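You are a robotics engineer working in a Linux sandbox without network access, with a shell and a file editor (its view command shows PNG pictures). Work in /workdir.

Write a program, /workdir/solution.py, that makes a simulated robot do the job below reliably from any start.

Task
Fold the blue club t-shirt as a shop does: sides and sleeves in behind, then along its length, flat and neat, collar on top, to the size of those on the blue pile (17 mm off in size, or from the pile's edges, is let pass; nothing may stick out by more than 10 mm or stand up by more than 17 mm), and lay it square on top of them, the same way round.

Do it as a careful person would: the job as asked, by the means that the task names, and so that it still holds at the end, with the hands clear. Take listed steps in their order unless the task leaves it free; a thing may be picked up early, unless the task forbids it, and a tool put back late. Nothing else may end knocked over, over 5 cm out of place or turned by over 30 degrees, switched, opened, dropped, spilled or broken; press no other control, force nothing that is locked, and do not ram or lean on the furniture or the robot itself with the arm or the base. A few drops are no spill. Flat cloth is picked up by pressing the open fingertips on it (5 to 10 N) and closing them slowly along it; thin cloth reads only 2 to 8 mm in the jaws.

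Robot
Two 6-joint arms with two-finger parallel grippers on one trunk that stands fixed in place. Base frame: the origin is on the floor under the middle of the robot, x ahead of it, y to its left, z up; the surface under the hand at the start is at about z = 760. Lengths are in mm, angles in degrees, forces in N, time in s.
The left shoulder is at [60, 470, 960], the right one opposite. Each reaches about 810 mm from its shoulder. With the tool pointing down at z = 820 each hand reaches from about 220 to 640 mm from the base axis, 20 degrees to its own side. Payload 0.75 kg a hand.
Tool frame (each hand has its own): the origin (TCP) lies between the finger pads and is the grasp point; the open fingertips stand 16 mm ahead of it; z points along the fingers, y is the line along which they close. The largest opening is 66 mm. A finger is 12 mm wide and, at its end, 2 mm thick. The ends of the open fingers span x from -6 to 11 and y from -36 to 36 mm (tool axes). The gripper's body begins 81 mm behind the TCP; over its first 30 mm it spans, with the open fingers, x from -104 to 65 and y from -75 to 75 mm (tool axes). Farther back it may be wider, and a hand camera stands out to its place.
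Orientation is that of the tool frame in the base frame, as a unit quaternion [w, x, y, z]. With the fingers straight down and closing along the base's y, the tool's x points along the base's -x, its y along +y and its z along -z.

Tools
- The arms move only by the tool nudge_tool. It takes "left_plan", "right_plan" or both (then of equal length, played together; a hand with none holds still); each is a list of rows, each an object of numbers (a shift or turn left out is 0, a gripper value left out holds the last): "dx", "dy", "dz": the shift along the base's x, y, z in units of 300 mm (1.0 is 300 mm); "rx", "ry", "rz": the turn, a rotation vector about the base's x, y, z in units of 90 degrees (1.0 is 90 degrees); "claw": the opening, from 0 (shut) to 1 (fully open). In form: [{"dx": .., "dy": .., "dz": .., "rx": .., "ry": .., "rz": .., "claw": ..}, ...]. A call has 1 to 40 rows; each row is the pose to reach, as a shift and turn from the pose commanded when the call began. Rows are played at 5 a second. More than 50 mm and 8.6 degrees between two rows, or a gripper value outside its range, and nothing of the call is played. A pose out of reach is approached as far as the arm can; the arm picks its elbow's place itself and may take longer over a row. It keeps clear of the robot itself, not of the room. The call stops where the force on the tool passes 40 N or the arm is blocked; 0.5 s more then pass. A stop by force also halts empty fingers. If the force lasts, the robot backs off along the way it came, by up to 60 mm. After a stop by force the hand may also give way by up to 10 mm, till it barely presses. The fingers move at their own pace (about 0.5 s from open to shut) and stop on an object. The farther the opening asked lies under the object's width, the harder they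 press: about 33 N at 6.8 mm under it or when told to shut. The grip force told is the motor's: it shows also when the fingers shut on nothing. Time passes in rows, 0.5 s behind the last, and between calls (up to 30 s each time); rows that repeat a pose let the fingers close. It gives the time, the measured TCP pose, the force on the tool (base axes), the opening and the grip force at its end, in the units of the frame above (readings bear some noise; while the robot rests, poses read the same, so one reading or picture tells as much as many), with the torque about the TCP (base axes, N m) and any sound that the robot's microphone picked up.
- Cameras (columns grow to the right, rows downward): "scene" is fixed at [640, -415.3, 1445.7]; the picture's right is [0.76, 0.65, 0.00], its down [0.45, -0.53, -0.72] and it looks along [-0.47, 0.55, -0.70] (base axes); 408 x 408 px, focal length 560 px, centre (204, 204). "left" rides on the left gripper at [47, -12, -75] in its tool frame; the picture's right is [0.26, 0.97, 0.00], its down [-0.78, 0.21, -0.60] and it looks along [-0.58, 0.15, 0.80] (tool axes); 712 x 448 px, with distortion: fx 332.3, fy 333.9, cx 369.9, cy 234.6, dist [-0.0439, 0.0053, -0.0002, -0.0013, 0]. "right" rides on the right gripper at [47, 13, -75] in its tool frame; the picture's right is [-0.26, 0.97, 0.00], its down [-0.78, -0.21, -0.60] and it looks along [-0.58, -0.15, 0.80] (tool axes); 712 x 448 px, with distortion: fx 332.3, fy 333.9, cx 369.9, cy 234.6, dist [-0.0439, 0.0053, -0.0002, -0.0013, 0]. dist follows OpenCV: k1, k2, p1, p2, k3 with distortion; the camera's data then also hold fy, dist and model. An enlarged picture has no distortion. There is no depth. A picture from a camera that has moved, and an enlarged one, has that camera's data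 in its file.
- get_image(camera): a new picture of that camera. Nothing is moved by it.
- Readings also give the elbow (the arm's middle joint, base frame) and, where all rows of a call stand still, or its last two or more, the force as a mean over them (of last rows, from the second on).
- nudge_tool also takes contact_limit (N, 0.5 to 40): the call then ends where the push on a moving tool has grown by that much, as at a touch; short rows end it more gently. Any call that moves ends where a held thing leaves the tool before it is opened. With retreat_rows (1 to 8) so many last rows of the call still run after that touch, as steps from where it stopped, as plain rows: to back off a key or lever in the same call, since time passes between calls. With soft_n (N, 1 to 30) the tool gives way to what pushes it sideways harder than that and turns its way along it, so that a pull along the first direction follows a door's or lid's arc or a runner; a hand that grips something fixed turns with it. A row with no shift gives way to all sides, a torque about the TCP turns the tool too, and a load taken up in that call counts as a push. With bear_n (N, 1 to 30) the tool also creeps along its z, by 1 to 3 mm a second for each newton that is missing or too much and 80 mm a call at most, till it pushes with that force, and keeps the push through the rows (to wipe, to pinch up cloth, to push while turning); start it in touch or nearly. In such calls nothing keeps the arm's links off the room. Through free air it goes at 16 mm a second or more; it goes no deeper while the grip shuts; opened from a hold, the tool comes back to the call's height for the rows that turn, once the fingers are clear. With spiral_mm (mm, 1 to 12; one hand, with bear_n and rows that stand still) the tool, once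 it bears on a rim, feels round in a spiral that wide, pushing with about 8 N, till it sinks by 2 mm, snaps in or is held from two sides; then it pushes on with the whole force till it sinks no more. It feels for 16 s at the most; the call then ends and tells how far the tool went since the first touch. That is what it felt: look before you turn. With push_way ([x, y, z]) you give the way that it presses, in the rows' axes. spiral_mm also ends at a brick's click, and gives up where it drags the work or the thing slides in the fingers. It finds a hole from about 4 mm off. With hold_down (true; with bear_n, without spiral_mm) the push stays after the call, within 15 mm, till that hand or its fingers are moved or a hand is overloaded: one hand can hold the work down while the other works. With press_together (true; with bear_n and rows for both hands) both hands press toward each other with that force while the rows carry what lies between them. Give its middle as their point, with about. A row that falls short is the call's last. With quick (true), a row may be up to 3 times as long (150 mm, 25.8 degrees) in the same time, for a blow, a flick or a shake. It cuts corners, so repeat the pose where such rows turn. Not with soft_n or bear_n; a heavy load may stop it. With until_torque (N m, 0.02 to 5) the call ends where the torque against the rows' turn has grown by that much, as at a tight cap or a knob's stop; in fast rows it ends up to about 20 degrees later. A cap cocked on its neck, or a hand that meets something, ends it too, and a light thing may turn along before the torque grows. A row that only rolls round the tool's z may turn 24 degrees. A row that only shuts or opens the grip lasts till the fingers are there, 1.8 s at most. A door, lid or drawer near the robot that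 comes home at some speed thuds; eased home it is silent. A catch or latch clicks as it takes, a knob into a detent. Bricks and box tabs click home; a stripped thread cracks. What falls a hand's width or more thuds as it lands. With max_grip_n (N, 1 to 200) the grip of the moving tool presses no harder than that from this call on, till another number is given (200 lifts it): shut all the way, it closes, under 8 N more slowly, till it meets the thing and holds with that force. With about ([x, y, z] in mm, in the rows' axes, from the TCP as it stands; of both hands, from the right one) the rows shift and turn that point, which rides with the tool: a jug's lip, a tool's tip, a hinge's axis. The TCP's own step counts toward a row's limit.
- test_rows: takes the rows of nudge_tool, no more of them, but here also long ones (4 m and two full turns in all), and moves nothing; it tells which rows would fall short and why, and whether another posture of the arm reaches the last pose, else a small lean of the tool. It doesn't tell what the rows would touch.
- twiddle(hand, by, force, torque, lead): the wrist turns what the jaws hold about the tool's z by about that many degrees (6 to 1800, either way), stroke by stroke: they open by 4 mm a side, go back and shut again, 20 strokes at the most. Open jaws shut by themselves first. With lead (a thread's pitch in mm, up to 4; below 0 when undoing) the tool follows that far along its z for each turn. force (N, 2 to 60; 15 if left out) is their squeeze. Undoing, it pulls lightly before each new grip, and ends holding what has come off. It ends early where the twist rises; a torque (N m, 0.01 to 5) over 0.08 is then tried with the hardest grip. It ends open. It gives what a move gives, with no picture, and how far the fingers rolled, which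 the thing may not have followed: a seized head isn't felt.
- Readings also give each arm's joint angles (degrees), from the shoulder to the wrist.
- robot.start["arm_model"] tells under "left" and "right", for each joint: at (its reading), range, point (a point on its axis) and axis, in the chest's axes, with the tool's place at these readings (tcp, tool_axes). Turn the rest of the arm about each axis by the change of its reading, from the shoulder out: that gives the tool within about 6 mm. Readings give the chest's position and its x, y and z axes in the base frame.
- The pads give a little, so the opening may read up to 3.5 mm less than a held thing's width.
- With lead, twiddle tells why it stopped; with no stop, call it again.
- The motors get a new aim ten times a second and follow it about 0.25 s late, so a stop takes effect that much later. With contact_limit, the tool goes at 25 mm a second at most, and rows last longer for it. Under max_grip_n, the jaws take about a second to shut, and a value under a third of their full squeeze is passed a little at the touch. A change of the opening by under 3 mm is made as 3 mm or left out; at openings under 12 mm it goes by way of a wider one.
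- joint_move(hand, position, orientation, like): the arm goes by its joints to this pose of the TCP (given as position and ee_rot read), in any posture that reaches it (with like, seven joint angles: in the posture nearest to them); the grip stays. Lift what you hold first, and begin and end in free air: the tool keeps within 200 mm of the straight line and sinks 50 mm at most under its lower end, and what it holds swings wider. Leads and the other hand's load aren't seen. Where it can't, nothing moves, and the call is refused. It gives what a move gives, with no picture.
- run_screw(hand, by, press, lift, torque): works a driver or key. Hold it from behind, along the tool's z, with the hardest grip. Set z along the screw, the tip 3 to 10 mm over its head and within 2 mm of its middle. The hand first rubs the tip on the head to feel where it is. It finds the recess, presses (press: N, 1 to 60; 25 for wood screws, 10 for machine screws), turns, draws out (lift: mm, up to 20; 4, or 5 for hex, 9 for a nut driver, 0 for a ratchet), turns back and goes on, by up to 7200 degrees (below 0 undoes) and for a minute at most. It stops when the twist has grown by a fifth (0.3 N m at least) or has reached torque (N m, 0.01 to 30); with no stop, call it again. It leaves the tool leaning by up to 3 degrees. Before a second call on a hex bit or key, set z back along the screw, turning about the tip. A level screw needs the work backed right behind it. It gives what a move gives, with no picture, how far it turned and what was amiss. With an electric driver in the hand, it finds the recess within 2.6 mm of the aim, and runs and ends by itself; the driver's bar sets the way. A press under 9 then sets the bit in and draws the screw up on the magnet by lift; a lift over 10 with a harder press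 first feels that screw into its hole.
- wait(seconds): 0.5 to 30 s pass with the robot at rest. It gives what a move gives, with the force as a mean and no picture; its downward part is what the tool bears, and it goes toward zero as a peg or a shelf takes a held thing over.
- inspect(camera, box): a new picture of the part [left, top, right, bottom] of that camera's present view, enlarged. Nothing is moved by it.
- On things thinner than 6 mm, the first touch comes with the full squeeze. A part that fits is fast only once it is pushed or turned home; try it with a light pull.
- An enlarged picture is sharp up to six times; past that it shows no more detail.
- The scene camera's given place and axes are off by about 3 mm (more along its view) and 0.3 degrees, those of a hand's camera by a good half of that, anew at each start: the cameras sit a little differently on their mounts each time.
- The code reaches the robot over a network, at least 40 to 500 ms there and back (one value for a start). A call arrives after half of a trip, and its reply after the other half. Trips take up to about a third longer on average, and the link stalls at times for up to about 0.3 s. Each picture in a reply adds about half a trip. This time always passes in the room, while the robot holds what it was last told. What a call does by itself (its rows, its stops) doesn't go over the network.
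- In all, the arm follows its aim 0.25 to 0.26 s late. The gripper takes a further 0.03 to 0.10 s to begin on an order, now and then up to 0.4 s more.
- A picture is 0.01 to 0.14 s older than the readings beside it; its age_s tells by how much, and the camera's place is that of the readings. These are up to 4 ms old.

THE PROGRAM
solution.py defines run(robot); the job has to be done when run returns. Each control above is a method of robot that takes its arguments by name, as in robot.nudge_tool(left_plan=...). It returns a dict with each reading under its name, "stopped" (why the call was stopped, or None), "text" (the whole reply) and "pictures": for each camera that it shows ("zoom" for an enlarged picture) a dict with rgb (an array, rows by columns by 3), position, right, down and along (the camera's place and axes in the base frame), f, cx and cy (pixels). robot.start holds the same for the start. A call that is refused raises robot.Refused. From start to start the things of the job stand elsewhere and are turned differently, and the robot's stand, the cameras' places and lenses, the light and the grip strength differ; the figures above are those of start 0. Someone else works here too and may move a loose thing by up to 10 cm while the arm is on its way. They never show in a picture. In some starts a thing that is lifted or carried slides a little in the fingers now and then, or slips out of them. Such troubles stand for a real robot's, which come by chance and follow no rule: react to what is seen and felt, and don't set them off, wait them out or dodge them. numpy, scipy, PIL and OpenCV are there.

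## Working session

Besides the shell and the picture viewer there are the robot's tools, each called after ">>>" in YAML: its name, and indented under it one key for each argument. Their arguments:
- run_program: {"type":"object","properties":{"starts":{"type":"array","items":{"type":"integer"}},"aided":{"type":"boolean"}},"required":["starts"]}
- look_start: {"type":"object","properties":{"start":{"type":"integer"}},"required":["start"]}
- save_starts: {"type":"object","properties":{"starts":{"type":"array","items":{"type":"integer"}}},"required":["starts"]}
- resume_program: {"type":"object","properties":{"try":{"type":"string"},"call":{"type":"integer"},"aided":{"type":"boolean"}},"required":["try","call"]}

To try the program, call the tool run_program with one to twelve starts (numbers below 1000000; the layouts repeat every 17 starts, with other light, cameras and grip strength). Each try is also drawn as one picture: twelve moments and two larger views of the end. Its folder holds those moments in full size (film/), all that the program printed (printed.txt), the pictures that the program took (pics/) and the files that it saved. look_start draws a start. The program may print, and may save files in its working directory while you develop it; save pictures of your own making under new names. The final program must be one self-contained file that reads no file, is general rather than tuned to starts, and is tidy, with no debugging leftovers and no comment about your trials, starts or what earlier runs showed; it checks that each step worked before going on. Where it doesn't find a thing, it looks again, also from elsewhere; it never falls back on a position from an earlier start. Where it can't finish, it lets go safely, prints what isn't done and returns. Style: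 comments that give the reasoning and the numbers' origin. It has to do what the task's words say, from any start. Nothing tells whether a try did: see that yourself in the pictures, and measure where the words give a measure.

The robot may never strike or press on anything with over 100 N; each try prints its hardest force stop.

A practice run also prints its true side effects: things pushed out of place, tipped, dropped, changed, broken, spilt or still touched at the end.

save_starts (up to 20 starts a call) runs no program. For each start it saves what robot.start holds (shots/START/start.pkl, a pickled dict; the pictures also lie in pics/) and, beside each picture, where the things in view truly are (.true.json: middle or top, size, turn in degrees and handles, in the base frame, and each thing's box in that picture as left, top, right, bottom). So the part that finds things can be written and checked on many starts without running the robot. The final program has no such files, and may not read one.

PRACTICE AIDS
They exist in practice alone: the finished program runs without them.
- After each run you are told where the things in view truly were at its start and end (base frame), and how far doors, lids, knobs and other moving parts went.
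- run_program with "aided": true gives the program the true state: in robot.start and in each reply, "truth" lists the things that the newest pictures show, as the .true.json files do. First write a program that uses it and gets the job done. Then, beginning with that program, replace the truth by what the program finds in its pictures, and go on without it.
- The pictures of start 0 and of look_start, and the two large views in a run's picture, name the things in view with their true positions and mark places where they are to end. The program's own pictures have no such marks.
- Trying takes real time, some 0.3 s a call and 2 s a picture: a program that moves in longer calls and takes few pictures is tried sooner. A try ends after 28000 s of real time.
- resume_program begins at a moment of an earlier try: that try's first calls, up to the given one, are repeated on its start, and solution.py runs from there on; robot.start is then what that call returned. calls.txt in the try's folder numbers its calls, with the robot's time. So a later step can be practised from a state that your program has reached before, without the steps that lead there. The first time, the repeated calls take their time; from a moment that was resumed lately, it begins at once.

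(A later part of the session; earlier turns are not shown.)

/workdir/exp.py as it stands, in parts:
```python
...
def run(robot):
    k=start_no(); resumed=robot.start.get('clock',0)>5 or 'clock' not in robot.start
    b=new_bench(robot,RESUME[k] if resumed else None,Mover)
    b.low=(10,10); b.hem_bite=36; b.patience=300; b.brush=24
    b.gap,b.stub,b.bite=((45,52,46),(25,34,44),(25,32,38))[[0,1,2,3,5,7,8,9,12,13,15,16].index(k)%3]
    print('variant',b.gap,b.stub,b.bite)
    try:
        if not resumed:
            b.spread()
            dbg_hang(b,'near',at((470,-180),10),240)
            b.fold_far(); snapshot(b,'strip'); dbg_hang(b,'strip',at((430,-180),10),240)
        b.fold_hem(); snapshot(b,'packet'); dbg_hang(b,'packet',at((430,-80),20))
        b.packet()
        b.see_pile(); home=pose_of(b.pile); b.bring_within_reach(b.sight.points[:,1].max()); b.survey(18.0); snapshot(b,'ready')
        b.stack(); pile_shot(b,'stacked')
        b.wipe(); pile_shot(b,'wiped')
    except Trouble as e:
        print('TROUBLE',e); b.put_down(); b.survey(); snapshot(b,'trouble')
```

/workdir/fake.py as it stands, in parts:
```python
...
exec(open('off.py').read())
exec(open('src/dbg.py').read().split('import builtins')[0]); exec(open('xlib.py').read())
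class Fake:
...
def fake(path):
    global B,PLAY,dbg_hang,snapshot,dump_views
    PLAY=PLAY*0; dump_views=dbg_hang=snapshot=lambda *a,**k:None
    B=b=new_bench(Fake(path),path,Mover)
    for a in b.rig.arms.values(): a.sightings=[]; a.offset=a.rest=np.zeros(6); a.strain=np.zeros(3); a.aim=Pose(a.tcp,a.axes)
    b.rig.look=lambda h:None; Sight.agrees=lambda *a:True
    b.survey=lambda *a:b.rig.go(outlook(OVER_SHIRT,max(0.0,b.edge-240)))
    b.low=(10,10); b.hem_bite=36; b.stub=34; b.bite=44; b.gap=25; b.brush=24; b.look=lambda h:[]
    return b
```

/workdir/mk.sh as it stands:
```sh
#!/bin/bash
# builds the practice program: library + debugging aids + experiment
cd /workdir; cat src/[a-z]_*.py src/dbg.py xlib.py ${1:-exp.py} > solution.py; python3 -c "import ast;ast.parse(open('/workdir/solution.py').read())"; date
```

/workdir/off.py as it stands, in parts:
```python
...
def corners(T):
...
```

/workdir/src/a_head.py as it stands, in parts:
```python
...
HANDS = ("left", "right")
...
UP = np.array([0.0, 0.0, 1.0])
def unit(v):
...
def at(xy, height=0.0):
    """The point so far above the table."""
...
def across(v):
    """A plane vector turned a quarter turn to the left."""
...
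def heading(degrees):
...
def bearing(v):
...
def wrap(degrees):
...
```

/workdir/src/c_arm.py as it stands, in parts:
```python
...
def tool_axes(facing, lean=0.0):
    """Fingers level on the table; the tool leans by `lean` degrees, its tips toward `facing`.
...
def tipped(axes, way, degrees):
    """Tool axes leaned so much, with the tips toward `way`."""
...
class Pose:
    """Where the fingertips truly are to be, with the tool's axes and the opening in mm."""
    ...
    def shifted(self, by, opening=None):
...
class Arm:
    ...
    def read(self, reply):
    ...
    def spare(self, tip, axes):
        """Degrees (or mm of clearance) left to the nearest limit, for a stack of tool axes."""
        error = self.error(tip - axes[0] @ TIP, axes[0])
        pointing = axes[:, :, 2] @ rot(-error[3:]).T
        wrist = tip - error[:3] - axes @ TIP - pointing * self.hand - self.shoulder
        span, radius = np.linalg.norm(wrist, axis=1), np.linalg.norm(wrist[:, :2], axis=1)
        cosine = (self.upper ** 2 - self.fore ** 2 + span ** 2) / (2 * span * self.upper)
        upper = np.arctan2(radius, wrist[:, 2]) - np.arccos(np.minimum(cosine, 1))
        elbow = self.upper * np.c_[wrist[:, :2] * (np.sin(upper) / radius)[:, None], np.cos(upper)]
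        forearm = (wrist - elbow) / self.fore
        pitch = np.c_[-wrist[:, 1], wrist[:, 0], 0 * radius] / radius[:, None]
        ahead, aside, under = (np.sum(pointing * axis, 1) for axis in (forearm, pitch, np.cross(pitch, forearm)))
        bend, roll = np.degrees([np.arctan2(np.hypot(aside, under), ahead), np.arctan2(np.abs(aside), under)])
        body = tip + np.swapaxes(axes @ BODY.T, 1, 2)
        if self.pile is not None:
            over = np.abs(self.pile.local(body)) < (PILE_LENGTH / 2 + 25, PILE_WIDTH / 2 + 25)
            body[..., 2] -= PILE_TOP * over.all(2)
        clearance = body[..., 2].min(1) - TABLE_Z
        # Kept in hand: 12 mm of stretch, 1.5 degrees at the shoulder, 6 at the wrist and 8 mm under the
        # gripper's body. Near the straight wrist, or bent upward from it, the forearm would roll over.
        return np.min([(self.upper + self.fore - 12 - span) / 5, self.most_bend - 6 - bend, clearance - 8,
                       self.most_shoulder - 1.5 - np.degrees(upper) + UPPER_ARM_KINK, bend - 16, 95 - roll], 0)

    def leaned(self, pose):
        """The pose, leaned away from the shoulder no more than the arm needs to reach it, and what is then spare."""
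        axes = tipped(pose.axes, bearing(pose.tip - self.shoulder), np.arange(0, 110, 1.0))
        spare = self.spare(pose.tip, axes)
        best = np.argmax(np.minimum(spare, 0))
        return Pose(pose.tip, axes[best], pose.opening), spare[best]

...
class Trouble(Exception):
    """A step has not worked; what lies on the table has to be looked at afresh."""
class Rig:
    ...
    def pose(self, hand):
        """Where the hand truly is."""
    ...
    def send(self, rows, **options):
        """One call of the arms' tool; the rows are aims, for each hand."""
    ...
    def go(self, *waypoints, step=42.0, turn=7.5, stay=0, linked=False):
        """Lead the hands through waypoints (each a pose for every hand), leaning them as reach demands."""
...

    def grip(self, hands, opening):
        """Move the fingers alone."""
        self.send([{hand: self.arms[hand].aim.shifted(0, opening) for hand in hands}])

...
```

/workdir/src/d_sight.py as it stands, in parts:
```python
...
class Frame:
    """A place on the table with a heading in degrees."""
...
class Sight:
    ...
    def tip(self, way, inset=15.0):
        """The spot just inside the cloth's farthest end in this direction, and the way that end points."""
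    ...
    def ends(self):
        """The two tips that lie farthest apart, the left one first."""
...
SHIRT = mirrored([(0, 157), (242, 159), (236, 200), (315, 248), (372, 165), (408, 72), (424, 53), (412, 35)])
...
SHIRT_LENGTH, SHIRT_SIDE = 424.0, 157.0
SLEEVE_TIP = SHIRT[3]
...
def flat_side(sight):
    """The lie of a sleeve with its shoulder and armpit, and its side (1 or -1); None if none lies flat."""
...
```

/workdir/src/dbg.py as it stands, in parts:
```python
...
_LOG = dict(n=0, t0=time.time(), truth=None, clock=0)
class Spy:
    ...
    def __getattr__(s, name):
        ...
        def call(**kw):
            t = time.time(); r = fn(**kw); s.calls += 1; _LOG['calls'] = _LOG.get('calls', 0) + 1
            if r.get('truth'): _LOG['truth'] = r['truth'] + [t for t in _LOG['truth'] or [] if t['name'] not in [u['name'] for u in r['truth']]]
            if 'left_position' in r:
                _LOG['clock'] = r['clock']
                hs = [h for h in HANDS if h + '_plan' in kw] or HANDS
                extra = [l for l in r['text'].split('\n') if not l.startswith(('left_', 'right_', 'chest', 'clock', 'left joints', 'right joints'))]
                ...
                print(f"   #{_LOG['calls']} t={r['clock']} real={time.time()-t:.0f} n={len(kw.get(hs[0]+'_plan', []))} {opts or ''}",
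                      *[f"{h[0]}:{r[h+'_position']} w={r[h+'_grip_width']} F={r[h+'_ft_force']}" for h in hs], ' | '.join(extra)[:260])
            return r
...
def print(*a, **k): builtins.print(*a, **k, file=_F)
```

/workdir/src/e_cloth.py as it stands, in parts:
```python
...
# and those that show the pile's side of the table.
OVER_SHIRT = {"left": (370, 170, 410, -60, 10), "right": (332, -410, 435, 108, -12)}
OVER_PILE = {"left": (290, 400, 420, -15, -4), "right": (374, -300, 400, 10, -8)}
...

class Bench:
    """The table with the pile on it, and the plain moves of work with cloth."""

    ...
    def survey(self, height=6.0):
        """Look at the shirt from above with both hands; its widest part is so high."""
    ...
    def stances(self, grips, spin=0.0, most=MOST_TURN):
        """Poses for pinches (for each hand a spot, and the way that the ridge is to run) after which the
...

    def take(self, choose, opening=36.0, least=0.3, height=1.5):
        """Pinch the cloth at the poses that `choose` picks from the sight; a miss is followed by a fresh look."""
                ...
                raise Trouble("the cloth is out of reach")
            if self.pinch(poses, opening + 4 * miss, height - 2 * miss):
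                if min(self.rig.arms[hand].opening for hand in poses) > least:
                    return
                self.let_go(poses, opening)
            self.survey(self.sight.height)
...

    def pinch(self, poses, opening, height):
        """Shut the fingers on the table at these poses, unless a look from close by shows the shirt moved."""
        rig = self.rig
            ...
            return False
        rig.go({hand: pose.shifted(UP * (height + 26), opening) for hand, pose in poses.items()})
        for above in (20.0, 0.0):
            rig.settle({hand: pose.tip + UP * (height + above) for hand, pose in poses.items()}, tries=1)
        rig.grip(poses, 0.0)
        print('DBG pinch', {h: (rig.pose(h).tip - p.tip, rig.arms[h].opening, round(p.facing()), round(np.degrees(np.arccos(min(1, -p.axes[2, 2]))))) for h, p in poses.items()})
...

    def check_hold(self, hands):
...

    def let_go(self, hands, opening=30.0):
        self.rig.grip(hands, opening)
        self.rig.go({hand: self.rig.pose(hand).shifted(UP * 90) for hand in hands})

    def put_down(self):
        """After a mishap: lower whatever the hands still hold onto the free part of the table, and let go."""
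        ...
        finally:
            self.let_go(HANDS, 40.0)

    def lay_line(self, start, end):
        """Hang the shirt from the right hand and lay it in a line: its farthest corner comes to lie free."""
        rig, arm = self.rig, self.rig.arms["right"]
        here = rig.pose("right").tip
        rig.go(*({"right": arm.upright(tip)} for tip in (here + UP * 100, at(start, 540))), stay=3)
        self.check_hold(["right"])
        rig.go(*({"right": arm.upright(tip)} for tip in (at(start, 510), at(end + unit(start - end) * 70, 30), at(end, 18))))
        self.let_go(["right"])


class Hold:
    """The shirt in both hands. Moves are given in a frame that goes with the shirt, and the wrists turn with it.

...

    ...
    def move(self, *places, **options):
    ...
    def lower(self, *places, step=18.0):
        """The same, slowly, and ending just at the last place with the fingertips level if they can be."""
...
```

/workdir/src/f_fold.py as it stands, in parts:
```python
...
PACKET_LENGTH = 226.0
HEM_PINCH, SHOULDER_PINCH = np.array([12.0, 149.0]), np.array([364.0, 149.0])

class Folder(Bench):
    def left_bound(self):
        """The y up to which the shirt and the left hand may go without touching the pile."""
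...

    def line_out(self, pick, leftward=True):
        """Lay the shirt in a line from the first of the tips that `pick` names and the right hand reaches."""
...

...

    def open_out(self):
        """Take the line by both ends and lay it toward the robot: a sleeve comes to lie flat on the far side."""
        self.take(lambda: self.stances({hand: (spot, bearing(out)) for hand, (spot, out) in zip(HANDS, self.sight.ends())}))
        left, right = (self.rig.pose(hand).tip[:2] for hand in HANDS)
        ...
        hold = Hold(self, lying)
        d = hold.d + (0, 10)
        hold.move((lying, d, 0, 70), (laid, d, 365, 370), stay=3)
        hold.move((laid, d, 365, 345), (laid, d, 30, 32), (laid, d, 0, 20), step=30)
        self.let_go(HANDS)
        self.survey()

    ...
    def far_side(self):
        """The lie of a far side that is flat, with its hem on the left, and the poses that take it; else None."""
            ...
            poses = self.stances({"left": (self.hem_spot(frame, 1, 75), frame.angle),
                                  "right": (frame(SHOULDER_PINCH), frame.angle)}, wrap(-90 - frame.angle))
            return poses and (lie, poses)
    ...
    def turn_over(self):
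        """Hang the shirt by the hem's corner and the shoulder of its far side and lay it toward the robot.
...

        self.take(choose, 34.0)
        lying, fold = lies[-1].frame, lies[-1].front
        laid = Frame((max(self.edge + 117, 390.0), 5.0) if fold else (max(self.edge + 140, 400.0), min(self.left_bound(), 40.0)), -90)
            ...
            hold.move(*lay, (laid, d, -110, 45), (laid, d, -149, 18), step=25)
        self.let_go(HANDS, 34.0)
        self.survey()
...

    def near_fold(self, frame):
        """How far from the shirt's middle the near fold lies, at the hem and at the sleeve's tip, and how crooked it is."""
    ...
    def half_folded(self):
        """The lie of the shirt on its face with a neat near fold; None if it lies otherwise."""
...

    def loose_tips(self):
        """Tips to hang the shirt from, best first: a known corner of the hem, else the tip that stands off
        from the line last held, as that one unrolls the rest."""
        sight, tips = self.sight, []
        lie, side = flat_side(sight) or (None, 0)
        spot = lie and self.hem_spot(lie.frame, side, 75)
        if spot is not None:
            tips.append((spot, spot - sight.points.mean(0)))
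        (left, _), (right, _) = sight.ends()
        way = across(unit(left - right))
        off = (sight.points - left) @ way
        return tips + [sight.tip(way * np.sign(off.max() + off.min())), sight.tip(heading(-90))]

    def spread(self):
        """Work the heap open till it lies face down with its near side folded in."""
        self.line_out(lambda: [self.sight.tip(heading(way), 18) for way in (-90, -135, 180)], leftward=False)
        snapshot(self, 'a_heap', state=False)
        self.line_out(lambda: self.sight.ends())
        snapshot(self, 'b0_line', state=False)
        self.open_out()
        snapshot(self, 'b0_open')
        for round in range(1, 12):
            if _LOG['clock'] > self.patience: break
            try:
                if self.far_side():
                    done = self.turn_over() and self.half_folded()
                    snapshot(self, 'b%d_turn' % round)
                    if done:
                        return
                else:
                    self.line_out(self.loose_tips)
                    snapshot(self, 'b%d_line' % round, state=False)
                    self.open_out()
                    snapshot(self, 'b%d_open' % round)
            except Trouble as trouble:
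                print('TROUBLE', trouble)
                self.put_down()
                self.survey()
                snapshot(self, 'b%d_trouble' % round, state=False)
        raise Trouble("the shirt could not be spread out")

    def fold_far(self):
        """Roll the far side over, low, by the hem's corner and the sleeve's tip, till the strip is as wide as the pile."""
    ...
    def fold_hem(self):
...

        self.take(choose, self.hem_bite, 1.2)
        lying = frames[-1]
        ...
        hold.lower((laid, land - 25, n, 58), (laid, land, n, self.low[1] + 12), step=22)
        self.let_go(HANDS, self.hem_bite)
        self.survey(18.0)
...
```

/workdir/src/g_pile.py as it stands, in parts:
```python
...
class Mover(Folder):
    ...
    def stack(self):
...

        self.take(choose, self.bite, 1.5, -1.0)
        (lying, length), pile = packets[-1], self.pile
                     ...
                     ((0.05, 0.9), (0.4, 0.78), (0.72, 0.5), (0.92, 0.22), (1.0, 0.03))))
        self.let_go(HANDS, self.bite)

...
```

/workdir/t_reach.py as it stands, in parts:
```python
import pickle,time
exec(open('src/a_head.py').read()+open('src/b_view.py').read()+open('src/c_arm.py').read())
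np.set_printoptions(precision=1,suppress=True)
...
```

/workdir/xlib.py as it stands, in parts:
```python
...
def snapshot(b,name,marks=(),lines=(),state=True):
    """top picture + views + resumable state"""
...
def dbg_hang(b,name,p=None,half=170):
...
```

View /workdir/v/m.png

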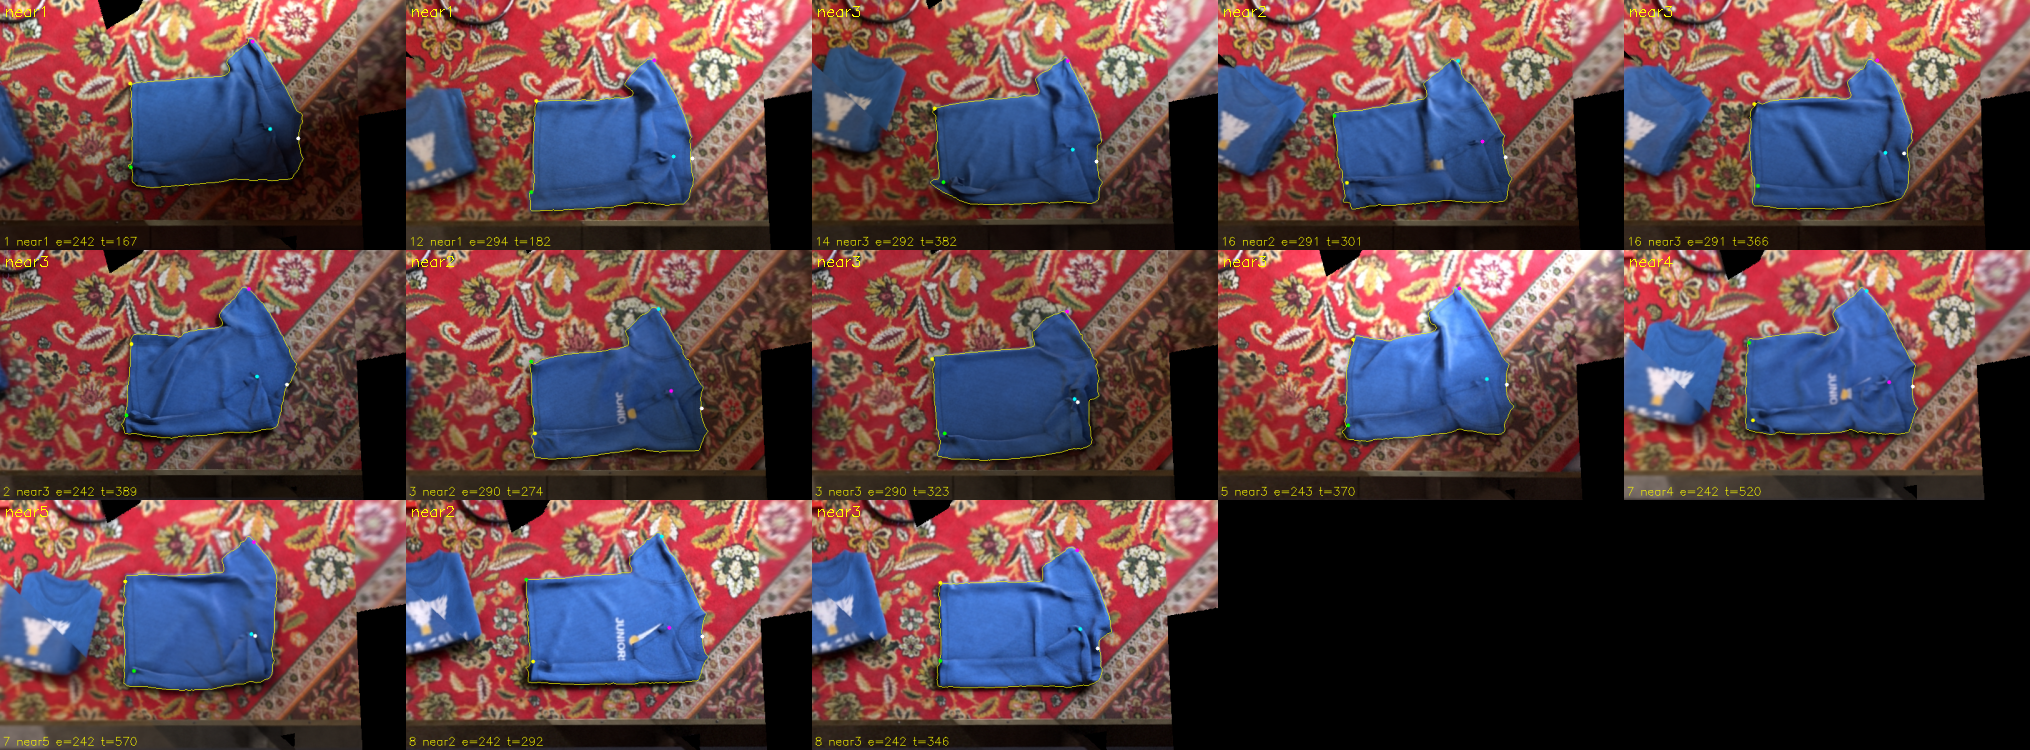

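```bash
cd /workdir
sed -n 38,44p runs/029_start15/calls.txt | cut -c1-1500; grep -n "can't take" runs/02[3-9]_start*/log.txt | cut -c1-330 | head -20
```

```text
38 96.2 s nudge_tool
39 101.9 s nudge_tool
40 105.7 s nudge_tool
41 107.7 s nudge_tool
42 109.2 s nudge_tool
43 111.1 s nudge_tool
44 112.2 s nudge_tool
runs/024_start8/log.txt:50:   #57 t=156.2 real=4 n=5  l:[674.9, 51.3, 1144.4] w=30.4 F=[15.0, -1.2, -5.6] r:[664.6, -312.8, 1170.9] w=30.1 F=[3.3, 0.7, -3.8] left hand out of reach, approached as far as the arm can: row 2 (row 2: the arm can't take that pose from this posture; short by 2.0 mm and 8.0 degrees)
runs/024_start8/log.txt:51:   #58 t=157.4 real=1 n=29  l:[674.9, 51.3, 1144.6] w=30.4 F=[16.4, -1.4, -4.7] r:[651.5, -316.0, 1185.8] w=30.1 F=[1.9, 0.7, -4.0] left hand out of reach, approached as far as the arm can: row 1 (row 1: the arm can't take that pose from this posture; short by 16.0 mm and 6.0 degrees)
runs/024_start8/log.txt:58:   #62 t=167.0 real=1 n=4  l:[673.9, 51.1, 1145.9] w=66.0 F=[6.7, -1.8, -4.0] r:[649.5, -317.3, 1207.5] w=66.0 F=[1.6, 1.0, -3.5] left hand out of reach, approached as far as the arm can: row 1 (row 1: the arm can't take that pose from this posture; short by 12.0 mm and 5.0 degrees)
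runs/024_start8/log.txt:59:   #63 t=168.2 real=1 n=29  l:[673.8, 51.1, 1146.2] w=66.0 F=[7.0, -0.8, -3.5] r:[641.2, -324.4, 1211.0] w=66.0 F=[1.0, 1.7, -2.2] left hand out of reach, approached as far as the arm can: row 1 (row 1: the arm can't take that pose from this posture; short by 16.0 mm and 6.0 degrees)
runs/029_start13/log.txt:36:   #41 t=96.6 real=20 n=39  l:[320.2, 307.0, 1109.1] w=2.2 F=[3.9, -2.4, 2.2] r:[294.9, -193.7, 1115.3] w=2.9 F=[-1.6, -6.1, -4.2] left hand out of reach, approached as far as the arm can: row 10 (row 10: the arm can't take that pose from this posture; short by 30.0 mm and 0.0 degrees)
runs/029_start15/log.txt:36:   #41 t=107.7 real=12 n=39  l:[645.6, 116.9, 1106.7] w=2.5 F=[12.3, -3.1, -3.4] r:[632.3, -374.6, 1125.8] w=3.1 F=[12.5, 1.8, 3.9] left hand out of reach, approached as far as the arm can: row 2 (row 2: the arm can't take that pose from this posture; short by 18.0 mm and 0.0 degrees)
runs/029_start15/log.txt:38:   #42 t=109.2 real=8 n=37  l:[641.0, 120.3, 1107.5] w=2.5 F=[11.0, -3.5, -3.5] r:[592.0, -348.3, 1129.4] w=3.1 F=[10.7, 3.2, 4.3] left hand out of reach, approached as far as the arm can: row 1 (row 1: the arm can't take that pose from this posture; short by 42.0 mm and 0.0 degrees)
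runs/029_start15/log.txt:40:   #44 t=112.2 real=5 n=15  l:[641.0, 120.3, 1107.8] w=40.6 F=[0.9, -0.6, -0.2] r:[589.9, -349.5, 1128.7] w=40.1 F=[-1.0, -0.7, -5.1] left hand out of reach, approached as far as the arm can: row 1 (row 1: the arm can't take that pose from this posture; short by 48.0 mm and 1.0 degrees)
```

```bash
cd /workdir; python3 - <<'EOF'
p='src/c_arm.py'; s=open(p).read()
s=s.replace('''        """The pose, leaned away from the shoulder no more than the arm needs to reach it, and what is then spare."""
        axes = tipped(pose.axes, bearing(pose.tip - self.shoulder), np.arange(0, 110, 1.0))
''','''        """The pose, leaned in the arm's plane no more than the arm needs to reach it, and what is then spare."""
        axes = tipped(pose.axes, bearing(pose.tip - self.shoulder), sorted(range(-60, 110), key=abs))
''').replace("bend - 16, 95 - roll","bend - 20, 95 - roll")
open(p,'w').write(s)
p='src/dbg.py'; s=open(p).read()
s=s.replace("' | '.join(extra)[:260])","' | '.join(extra)[:260], *([r[h+'_joint angles'] for h in hs] if 'out of reach' in r['text'] else []))")
open(p,'w').write(s)
p='src/e_cloth.py'; s=open(p).read()
s=s.replace('"right": (332, -410, 435, 108, -12)','"right": (332, -445, 435, 108, -12)')
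s=s.replace('''                if min(self.rig.arms[hand].opening for hand in poses) > least:''','''                if all(least < self.rig.arms[hand].opening < 14 for hand in poses):''')
old=s[s.index("    def lay_line"):s.index("class Hold")]
new='''    def lay_line(self, start, end):
        """Hang the shirt from the right hand and lay it in a line: its farthest corner comes to lie free."""
        rig = self.rig
        lifted = rig.pose("right").shifted(UP * 100)
        rig.go({"right": lifted}, {"right": Pose(at(start, 540), tool_axes(5))}, stay=3)
        self.check_hold(["right"])
        rig.go(*({"right": Pose(tip, tool_axes(5))} for tip in (at(start, 510), at(end + unit(start - end) * 60, 30), at(end, 18))))
        self.let_go(["right"])


'''
s=s.replace(old,new); open(p,'w').write(s)
p='src/f_fold.py'; s=open(p).read()
s=s.replace("HEM_PINCH, SHOULDER_PINCH = np.array([12.0, 149.0]), np.array([364.0, 149.0])",
"HEM_PINCH, SHOULDER = np.array([12.0, 149.0]), np.array([361.0, 158.0])\nDOWN_SLEEVE = unit(SLEEVE_TIP - SHIRT[4])")
old=s[s.index("    def line_out"):s.index("    def open_out")]
new='''    def line_out(self, pick):
        """Lay the shirt in a line to the right, from the first tip that `pick` names and the right hand reaches."""
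        def choose():
            return next(filter(None, (self.stances({"right": (spot, bearing(out))}) for spot, out in pick())), None)

        self.take(choose, {"right": 42.0})
        self.lay_line(np.array([self.edge + 150, 15.0]), np.array([self.edge + 170, -505.0]))
        self.survey()

'''
s=s.replace(old,new)
s=s.replace("d = hold.d + (0, 10)\n        hold.move((lying, d, 0, 70)","d = hold.d\n        hold.move((lying, d, 0, 70)")
s=s.replace('''"right": (frame(SHOULDER_PINCH), frame.angle)}''','''"right": (frame(SHOULDER + DOWN_SLEEVE * self.gather / 2), frame.angle + bearing(DOWN_SLEEVE) - 90)}''')
old=s[s.index("        self.take(choose, 34.0)\n        lying, fold"):s.index("    def near_fold")]
new='''        openings = {"left": 34.0, "right": self.gather}
        self.take(choose, openings)
        lying, fold = lies[-1].frame, lies[-1].front
        laid = Frame((max(self.edge + 117, 390.0), 5.0) if fold else (max(self.edge + 140, 400.0), min(self.left_bound(), 40.0)), -90)
        hold = Hold(self, lying)
        d = HEM_PINCH[0] + np.array([0, min(SHOULDER[0] - HEM_PINCH[0] + 3, np.ptp(hold.d) + 40)])
        print('DBG side hold', hold.d, hold.n, d)
        middle = Frame((lying((0, SHIRT_SIDE)) + laid((0, 215))) / 2, -90 + wrap(lying.angle + 90) / 2)
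        drop = np.array([0, 24])
        hold.move((lying, hold.d, hold.n - drop, 60), (middle, d, 0, 250 + drop), (laid, d, (215, 270), 405 + drop), stay=3)
        lay = (laid, d, (215, 270), 385 + drop), (laid, d, 185, 288 + drop), (laid, d, -70, 65 + drop)
        if fold:
            hold.move(*lay, (laid, d, (-122, -140), (40, 55)), step=25)
            hold.lower(*((laid, d, n, height) for n, height in (((-92, -92), (42, 62)), ((-66, -45), (32, 50)), ((-50, -14), (20, 34)), ((-46, -22), self.low[0] + np.array([0, 3])))))
            dbg_hang(self, 'over', at(laid((200, 0)), 30), 240)
        else:
            hold.move(*lay, (laid, d, -135 - drop, 20), step=25)
        self.let_go(openings)
        self.survey()
        return fold

'''
s=s.replace(old,new)
old=s[s.index("    def loose_tips"):s.index("    def fold_far")]
new='''    def loose_tips(self):
        """The tip that stands off from the line last held, as hanging from that one unrolls the rest; then others."""
        sight = self.sight
        (left, _), (right, _) = sight.ends()
        way = across(unit(left - right))
        off = (sight.points - left) @ way
        return [sight.tip(way * np.sign(off.max() + off.min()))] + self.right_tips()

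    def right_tips(self):
        return [self.sight.tip(heading(way), 18) for way in (-90, -135, 180)]

    def sleeve_tips(self):
        """The tip of a sleeve that lies flat, if there is one."""
        lie, side = flat_side(self.sight) or (None, 0)
        return [(lie.frame((SLEEVE_TIP - (3, 14)) * (1, side)), np.array([0, side]) @ lie.frame.axes)] if lie else []

    def spread(self):
        """Work the heap open till it lies face down with its near side folded in."""
        for round in range(12):
            if _LOG['clock'] > self.patience: break
            try:
                if self.far_side():
                    done = self.turn_over() and self.half_folded()
                    snapshot(self, 'b%d_turn' % round)
                    if done:
                        return
                    continue
                if self.sleeve_tips():
                    self.line_out(lambda: self.sleeve_tips() + self.right_tips())
                else:
                    self.line_out(self.loose_tips if round else self.right_tips)
                    snapshot(self, 'b%d_first' % round, state=False)
                    self.line_out(lambda: self.sight.ends())
                snapshot(self, 'b%d_line' % round, state=False)
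                self.open_out()
                snapshot(self, 'b%d_open' % round)
            except Trouble as trouble:
                print('TROUBLE', trouble)
                self.put_down()
                self.survey()
                snapshot(self, 'b%d_trouble' % round, state=False)
        raise Trouble("the shirt could not be spread out")

'''
s=s.replace(old,new)
s=s.replace("zip(HANDS, self.sight.ends())}))","zip(HANDS, self.sight.ends())}), both(36.0))")
s=s.replace("self.let_go(HANDS)\n","self.let_go(both(30.0))\n").replace("self.take(choose, 34.0)","self.take(choose, both(34.0))").replace("self.let_go(HANDS, 34.0)","self.let_go(both(34.0))")
s=s.replace("self.take(choose, self.hem_bite, 1.2)","self.take(choose, both(self.hem_bite), 1.2)").replace("self.let_go(HANDS, self.hem_bite)","self.let_go(both(self.hem_bite))")
open(p,'w').write(s)
p='src/g_pile.py'; s=open(p).read()
s=s.replace("self.take(choose, self.bite,","self.take(choose, both(self.bite),").replace("self.let_go(HANDS, self.bite)","self.let_go(both(self.bite))")
open(p,'w').write(s)
p='src/e_cloth.py'; s=open(p).read()
s=s.replace('''class Bench:''','''def both(opening):
    return dict.fromkeys(HANDS, opening)


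class Bench:''')
s=s.replace("def take(self, choose, opening=36.0, least=0.3, height=1.5):","def take(self, choose, openings, least=0.3, height=1.5):")
s=s.replace("self.pinch(poses, opening + 4 * miss, height - 2 * miss)","self.pinch(poses, openings, height - 2 * miss)").replace("self.let_go(poses, opening)","self.let_go(openings)")
s=s.replace("def pinch(self, poses, opening, height):","def pinch(self, poses, openings, height):").replace("pose.shifted(UP * (height + 26), opening)","pose.shifted(UP * (height + 26), openings[hand])")
s=s.replace("rig.grip(poses, 0.0)","rig.grip(dict.fromkeys(poses, 0.0))")
s=s.replace('''    def let_go(self, hands, opening=30.0):
        self.rig.grip(hands, opening)
        self.rig.go({hand: self.rig.pose(hand).shifted(UP * 90) for hand in hands})''','''    def let_go(self, openings):
        self.rig.grip(openings)
        self.rig.go({hand: self.rig.pose(hand).shifted(UP * 90) for hand in openings})''')
s=s.replace("self.let_go(HANDS, 40.0)","self.let_go(both(40.0))").replace('self.let_go(["right"])','self.let_go({"right": 30.0})')
open(p,'w').write(s)
p='src/c_arm.py'; s=open(p).read()
s=s.replace('''    def grip(self, hands, opening):
        """Move the fingers alone."""
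        self.send([{hand: self.arms[hand].aim.shifted(0, opening) for hand in hands}])''','''    def grip(self, openings):
        """Move the fingers alone."""
        self.send([{hand: self.arms[hand].aim.shifted(0, opening) for hand, opening in openings.items()}])''')
open(p,'w').write(s)
EOF
sed -i 's/b.gap=25;/b.gap=25; b.gather=60;/' fake.py
cat > t12.py <<'EOF'
exec(open('fake.py').read())
b=fake('runs/029_start16/b1_open.pkl'); t=time.time()
b.turn_over(); print('cpu',time.time()-t)
b.edge=342; b.turn_over()
b.sight.ends=lambda:((np.array([490,20.]),np.array([0,1.])),(np.array([500,-470.]),np.array([0,-1.])))
b.open_out(); b.line_out(b.sight.ends)
b=fake('runs/029_start16/b0_open.pkl'); print(b.sleeve_tips(), corners(_LOG['truth']))
EOF
python3 t12.py | cut -c1-230
```

```text
DBG side 1.3 1 True 319
   #74 t=4.1000000000000005 real=0 n=17  l:[311.5, 65.0, 851.0] w=66.0 F=0 r:[581.9, -121.0, 851.1] w=66.0 F=0 spare {'left': 2.0, 'right': 0.3} gap 117 l f-40 l0 r f-6 l15
   #75 t=5.200000000000001 real=0 n=2  l:[311.5, 65.0, 803.5] w=34.0 F=0 r:[581.9, -121.0, 803.6] w=60.0 F=0 spare {'left': 22.5, 'right': 0.9} gap 117 l f-40 l0 r f-6 l15
   #76 t=6.300000000000001 real=0 n=2  l:[311.6, 64.9, 797.5] w=34.0 F=0 r:[581.9, -121.0, 797.6] w=60.0 F=0 spare {'left': 22.7, 'right': 1.1} gap 116 l f-40 l0 r f-6 l15
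   #77 t=7.4 real=0 n=2  l:[311.7, 64.6, 777.6] w=34.0 F=0 r:[581.9, -121.0, 777.7] w=60.0 F=0 spare {'left': 21.7, 'right': 0.6} gap 113 l f-40 l2 r f-6 l15
   #78 t=8.3 real=0 n=1  l:[311.7, 64.6, 777.6] w=3 F=0 r:[581.9, -121.0, 777.7] w=3 F=0 spare {'left': 21.7, 'right': 0.6} gap 113 l f-40 l2 r f-6 l15
DBG pinch {'left': (array([-0.1,  0.1,  1.7]), 3, -41, 0), 'right': (array([-0.3, -0.2,  1.6]), 3, -6, 16)}
DBG side hold [ 13.3 343.9] [147.2 182.4] [ 12. 364.]
   #79 t=13.200000000000001 real=0 n=21  l:[610.3, 1.3, 1170.7] w=3 F=0 r:[667.0, -363.3, 1200.1] w=3 F=0 spare {'left': 0.3, 'right': 0.0} gap 131 l f-57 l74 r f-44 l50
   #80 t=18.900000000000002 real=0 n=25  l:[286.0, -9.5, 816.0] w=3 F=0 r:[269.4, -361.1, 831.0] w=3 F=0 spare {'left': 0.2, 'right': 0.3} gap 171 l f-90 l0 r f-55 l0
   #81 t=21.6 real=0 n=10  l:[362.0, -9.5, 786.0] w=3 F=0 r:[387.4, -361.1, 789.0] w=3 F=0 spare {'left': 5.3, 'right': 18.8} gap 171 l f-90 l0 r f-55 l0
DBG lowered {'left': (array([ 0., -0.,  0.]), 3, -90, 0), 'right': (array([-0., -0.,  0.]), 3, -56, 0)}
   #82 t=22.5 real=0 n=1  l:[362.0, -9.5, 786.0] w=34.0 F=0 r:[387.4, -361.1, 789.0] w=60.0 F=0 spare {'left': 5.3, 'right': 18.8} gap 171 l f-90 l0 r f-55 l0
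   #83 t=23.8 real=0 n=3  l:[362.0, -9.5, 876.0] w=34.0 F=0 r:[387.4, -361.1, 879.0] w=60.0 F=0 spare {'left': 3.1, 'right': 24.1} gap 171 l f-90 l0 r f-55 l0
   #84 t=28.900000000000002 real=0 n=22  l:[419.8, 171.2, 1186.1] w=66.0 F=0 r:[381.2, -439.5, 1210.1] w=66.0 F=0 spare {'left': 0.3, 'right': 3.0} gap 184 l f-59 l14 r f107 l11
cpu 3.079580545425415
DBG side 1.3 1 True 319
   #85 t=33.0 real=0 n=17  l:[311.5, 65.0, 851.0] w=66.0 F=0 r:[581.9, -121.0, 851.1] w=66.0 F=0 spare {'left': 2.7, 'right': 0.3} gap 117 l f-40 l0 r f-6 l15
   #86 t=34.1 real=0 n=2  l:[311.5, 65.0, 803.5] w=34.0 F=0 r:[581.9, -121.0, 803.6] w=60.0 F=0 spare {'left': 22.5, 'right': 0.9} gap 117 l f-40 l0 r f-6 l15
   #87 t=35.2 real=0 n=2  l:[311.6, 64.9, 797.5] w=34.0 F=0 r:[581.9, -121.0, 797.6] w=60.0 F=0 spare {'left': 22.7, 'right': 1.1} gap 116 l f-40 l0 r f-6 l15
   #88 t=36.300000000000004 real=0 n=2  l:[311.7, 64.6, 777.6] w=34.0 F=0 r:[581.9, -121.0, 777.7] w=60.0 F=0 spare {'left': 21.7, 'right': 0.6} gap 113 l f-40 l2 r f-6 l15
   #89 t=37.2 real=0 n=1  l:[311.7, 64.6, 777.6] w=3 F=0 r:[581.9, -121.0, 777.7] w=3 F=0 spare {'left': 21.7, 'right': 0.6} gap 113 l f-40 l2 r f-6 l15
DBG pinch {'left': (array([-0.1,  0.1,  1.7]), 3, -41, 0), 'right': (array([-0.3, -0.2,  1.6]), 3, -6, 16)}
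DBG side hold [ 13.3 343.9] [147.2 182.4] [ 12. 364.]
   #90 t=42.1 real=0 n=21  l:[641.6, 15.6, 1169.3] w=3 F=0 r:[697.9, -349.0, 1198.5] w=3 F=0 spare {'left': 0.0, 'right': 0.0} gap 131 l f-50 l79 r f-40 l56
   #91 t=47.6 real=0 n=24  l:[337.0, -9.5, 816.0] w=3 F=0 r:[320.4, -361.1, 831.0] w=3 F=0 spare {'left': 0.1, 'right': 0.3} gap 171 l f-90 l0 r f-55 l0
   #92 t=50.300000000000004 real=0 n=10  l:[413.0, -8.4, 786.1] w=3 F=0 r:[438.4, -361.1, 789.0] w=3 F=0 spare {'left': 0.7, 'right': 23.2} gap 171 l f-90 l4 r f-55 l0
DBG lowered {'left': (array([ 0., -0., -0.]), 3, -90, 4), 'right': (array([-0., -0.,  0.]), 3, -56, 0)}
   #93 t=51.2 real=0 n=1  l:[413.0, -8.4, 786.1] w=34.0 F=0 r:[438.4, -361.1, 789.0] w=60.0 F=0 spare {'left': 2.0, 'right': 24.2} gap 178 l f-90 l3 r f-55 l0
   #94 t=52.5 real=0 n=3  l:[412.8, -8.2, 876.1] w=34.0 F=0 r:[438.4, -361.1, 879.0] w=60.0 F=0 spare {'left': 0.6, 'right': 28.9} gap 178 l f-90 l4 r f-55 l0
   #95 t=57.6 real=0 n=22  l:[468.7, 172.6, 1185.6] w=66.0 F=0 r:[432.0, -439.5, 1210.1] w=66.0 F=0 spare {'left': 0.5, 'right': 1.2} gap 193 l f-59 l23 r f108 l12
   #96 t=60.1 real=0 n=9  l:[490.0, 22.0, 851.1] w=66.0 F=0 r:[500.0, -467.5, 851.0] w=66.0 F=0 spare {'left': 1.1, 'right': 8.8} gap 308 l f-89 l15 r f89 l0
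   #97 t=61.2 real=0 n=2  l:[490.0, 22.0, 803.6] w=36.0 F=0 r:[500.0, -467.5, 803.5] w=36.0 F=0 spare {'left': 1.7, 'right': 29.8} gap 308 l f-89 l15 r f89 l0
   #98 t=62.300000000000004 real=0 n=2  l:[490.0, 22.0, 797.6] w=36.0 F=0 r:[500.1, -467.5, 797.5] w=36.0 F=0 spare {'left': 1.9, 'right': 30.1} gap 308 l f-89 l15 r f90 l0
   #99 t=63.400000000000006 real=0 n=2  l:[490.1, 22.0, 777.7] w=36.0 F=0 r:[500.5, -467.5, 777.7] w=36.0 F=0 spare {'left': 1.3, 'right': 28.9} gap 307 l f-89 l15 r f89 l2
   #100 t=64.30000000000001 real=0 n=1  l:[490.1, 22.0, 777.7] w=3 F=0 r:[500.5, -467.5, 777.7] w=3 F=0 spare {'left': 1.3, 'right': 28.9} gap 307 l f-89 l15 r f89 l2
DBG pinch {'left': (array([-0.2,  0.2,  1.6]), 3, -90, 16), 'right': (array([-0.2, -0. ,  1.7]), 3, 90, 0)}
   #101 t=68.00000000000001 real=0 n=15  l:[694.9, 77.2, 1134.6] w=3 F=0 r:[697.8, -417.8, 1141.5] w=3 F=0 spare {'left': 0.3, 'right': 0.0} gap 290 l f-51 l77 r f86 l44
   #102 t=72.50000000000001 real=0 n=19  l:[362.0, 57.5, 796.0] w=3 F=0 r:[362.0, -427.9, 796.0] w=3 F=0 spare {'left': 0.0, 'right': 0.7} gap 276 l f-91 l0 r f88 l0
   #103 t=73.40000000000002 real=0 n=1  l:[362.0, 57.5, 796.0] w=30.0 F=0 r:[362.0, -427.9, 796.0] w=30.0 F=0 spare {'left': 16.3, 'right': 16.2} gap 276 l f-91 l0 r f88 l0
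   #104 t=74.70000000000002 real=0 n=3  l:[362.0, 57.5, 886.0] w=30.0 F=0 r:[362.0, -427.9, 886.0] w=30.0 F=0 spare {'left': 13.5, 'right': 22.2} gap 276 l f-91 l0 r f88 l0
   #105 t=77.20000000000002 real=0 n=9  l:[468.7, 172.6, 1185.6] w=66.0 F=0 r:[432.0, -439.5, 1210.1] w=66.0 F=0 spare {'left': 0.5, 'right': 1.2} gap 290 l f-59 l23 r f108 l12
   #106 t=80.90000000000002 real=0 n=15  l:[293.5, 399.0, 1195.8] w=66.0 F=0 r:[489.8, 15.5, 850.6] w=66.0 F=0 spare {'left': 0.4, 'right': 0.5} gap 345 l f-14 l3 r f89 l24
   #107 t=82.00000000000001 real=0 n=2  r:[490.0, 15.8, 803.1] w=42.0 F=0 spare {'right': 0.6} gap 999 r f90 l23
   #108 t=83.10000000000001 real=0 n=2  r:[490.0, 15.7, 797.2] w=42.0 F=0 spare {'right': 0.5} gap 999 r f89 l23
   #109 t=84.2 real=0 n=2  r:[490.0, 15.8, 777.4] w=42.0 F=0 spare {'right': -0.0} gap 999 r f89 l23
   #110 t=85.10000000000001 real=0 n=1  r:[490.0, 15.8, 777.4] w=3 F=0 spare {'right': -0.0} gap 999 r f89 l23
DBG pinch {'right': (array([-0.2, -0.2,  1.7]), 3, 90, 24)}
   #111 t=89.60000000000001 real=0 n=19  r:[483.2, 2.6, 1305.6] w=3 F=0 spare {'right': 0.4} gap 999 r f35 l76
   #112 t=94.10000000000001 real=0 n=19  r:[514.5, -504.8, 794.0] w=3 F=0 spare {'right': 0.0} gap 999 r f5 l0
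   #113 t=95.00000000000001 real=0 n=1  r:[514.5, -504.8, 794.0] w=30.0 F=0 spare {'right': 27.4} gap 999 r f5 l0
   #114 t=96.30000000000001 real=0 n=3  r:[514.5, -504.8, 884.0] w=30.0 F=0 spare {'right': 24.3} gap 999 r f5 l0
   #115 t=99.80000000000001 real=0 n=14  l:[468.7, 172.6, 1185.6] w=66.0 F=0 r:[431.9, -439.5, 1210.1] w=66.0 F=0 spare {'left': 0.5, 'right': 1.2} gap 398 l f-59 l23 r f108 l12
DBG side 1.3 -1 False 45
[(array([ 604.7, -264.8]), array([ 0.7, -0.7]))] [[ 317. -432.]
 [ 497. -206.]
 [ 294.   72.]
 [ 623. -262.]
 [ 505.  -25.]]
```

```bash
cd /workdir; python3 - <<'EOF'
s=open('exp.py').read()
s=s.replace("    print('variant',b.gap,b.stub,b.bite)","    b.gather=(64,52,64,42)[[0,1,2,3,5,7,8,9,12,13,15,16].index(k)%4]\n    print('variant',b.gather,b.gap,b.stub,b.bite)")
open('exp.py','w').write(s)
EOF
cat > st.sh <<'EOF'
#!/bin/bash
cd /workdir; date; for d in $(ls -d runs/$1_start* | sort -V); do echo "${d#runs/}: $(grep -h '^variant\|^[a-z0-9_]* truth\|TROUBLE\|^[a-z]* corners' $d/log.txt | sed 's/ truth.*//; s/ corners.*//' | cut -c1-90 | tr '\n' ' ')"; done
EOF
chmod +x st.sh; ./mk.sh
```

```text
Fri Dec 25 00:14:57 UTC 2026
```

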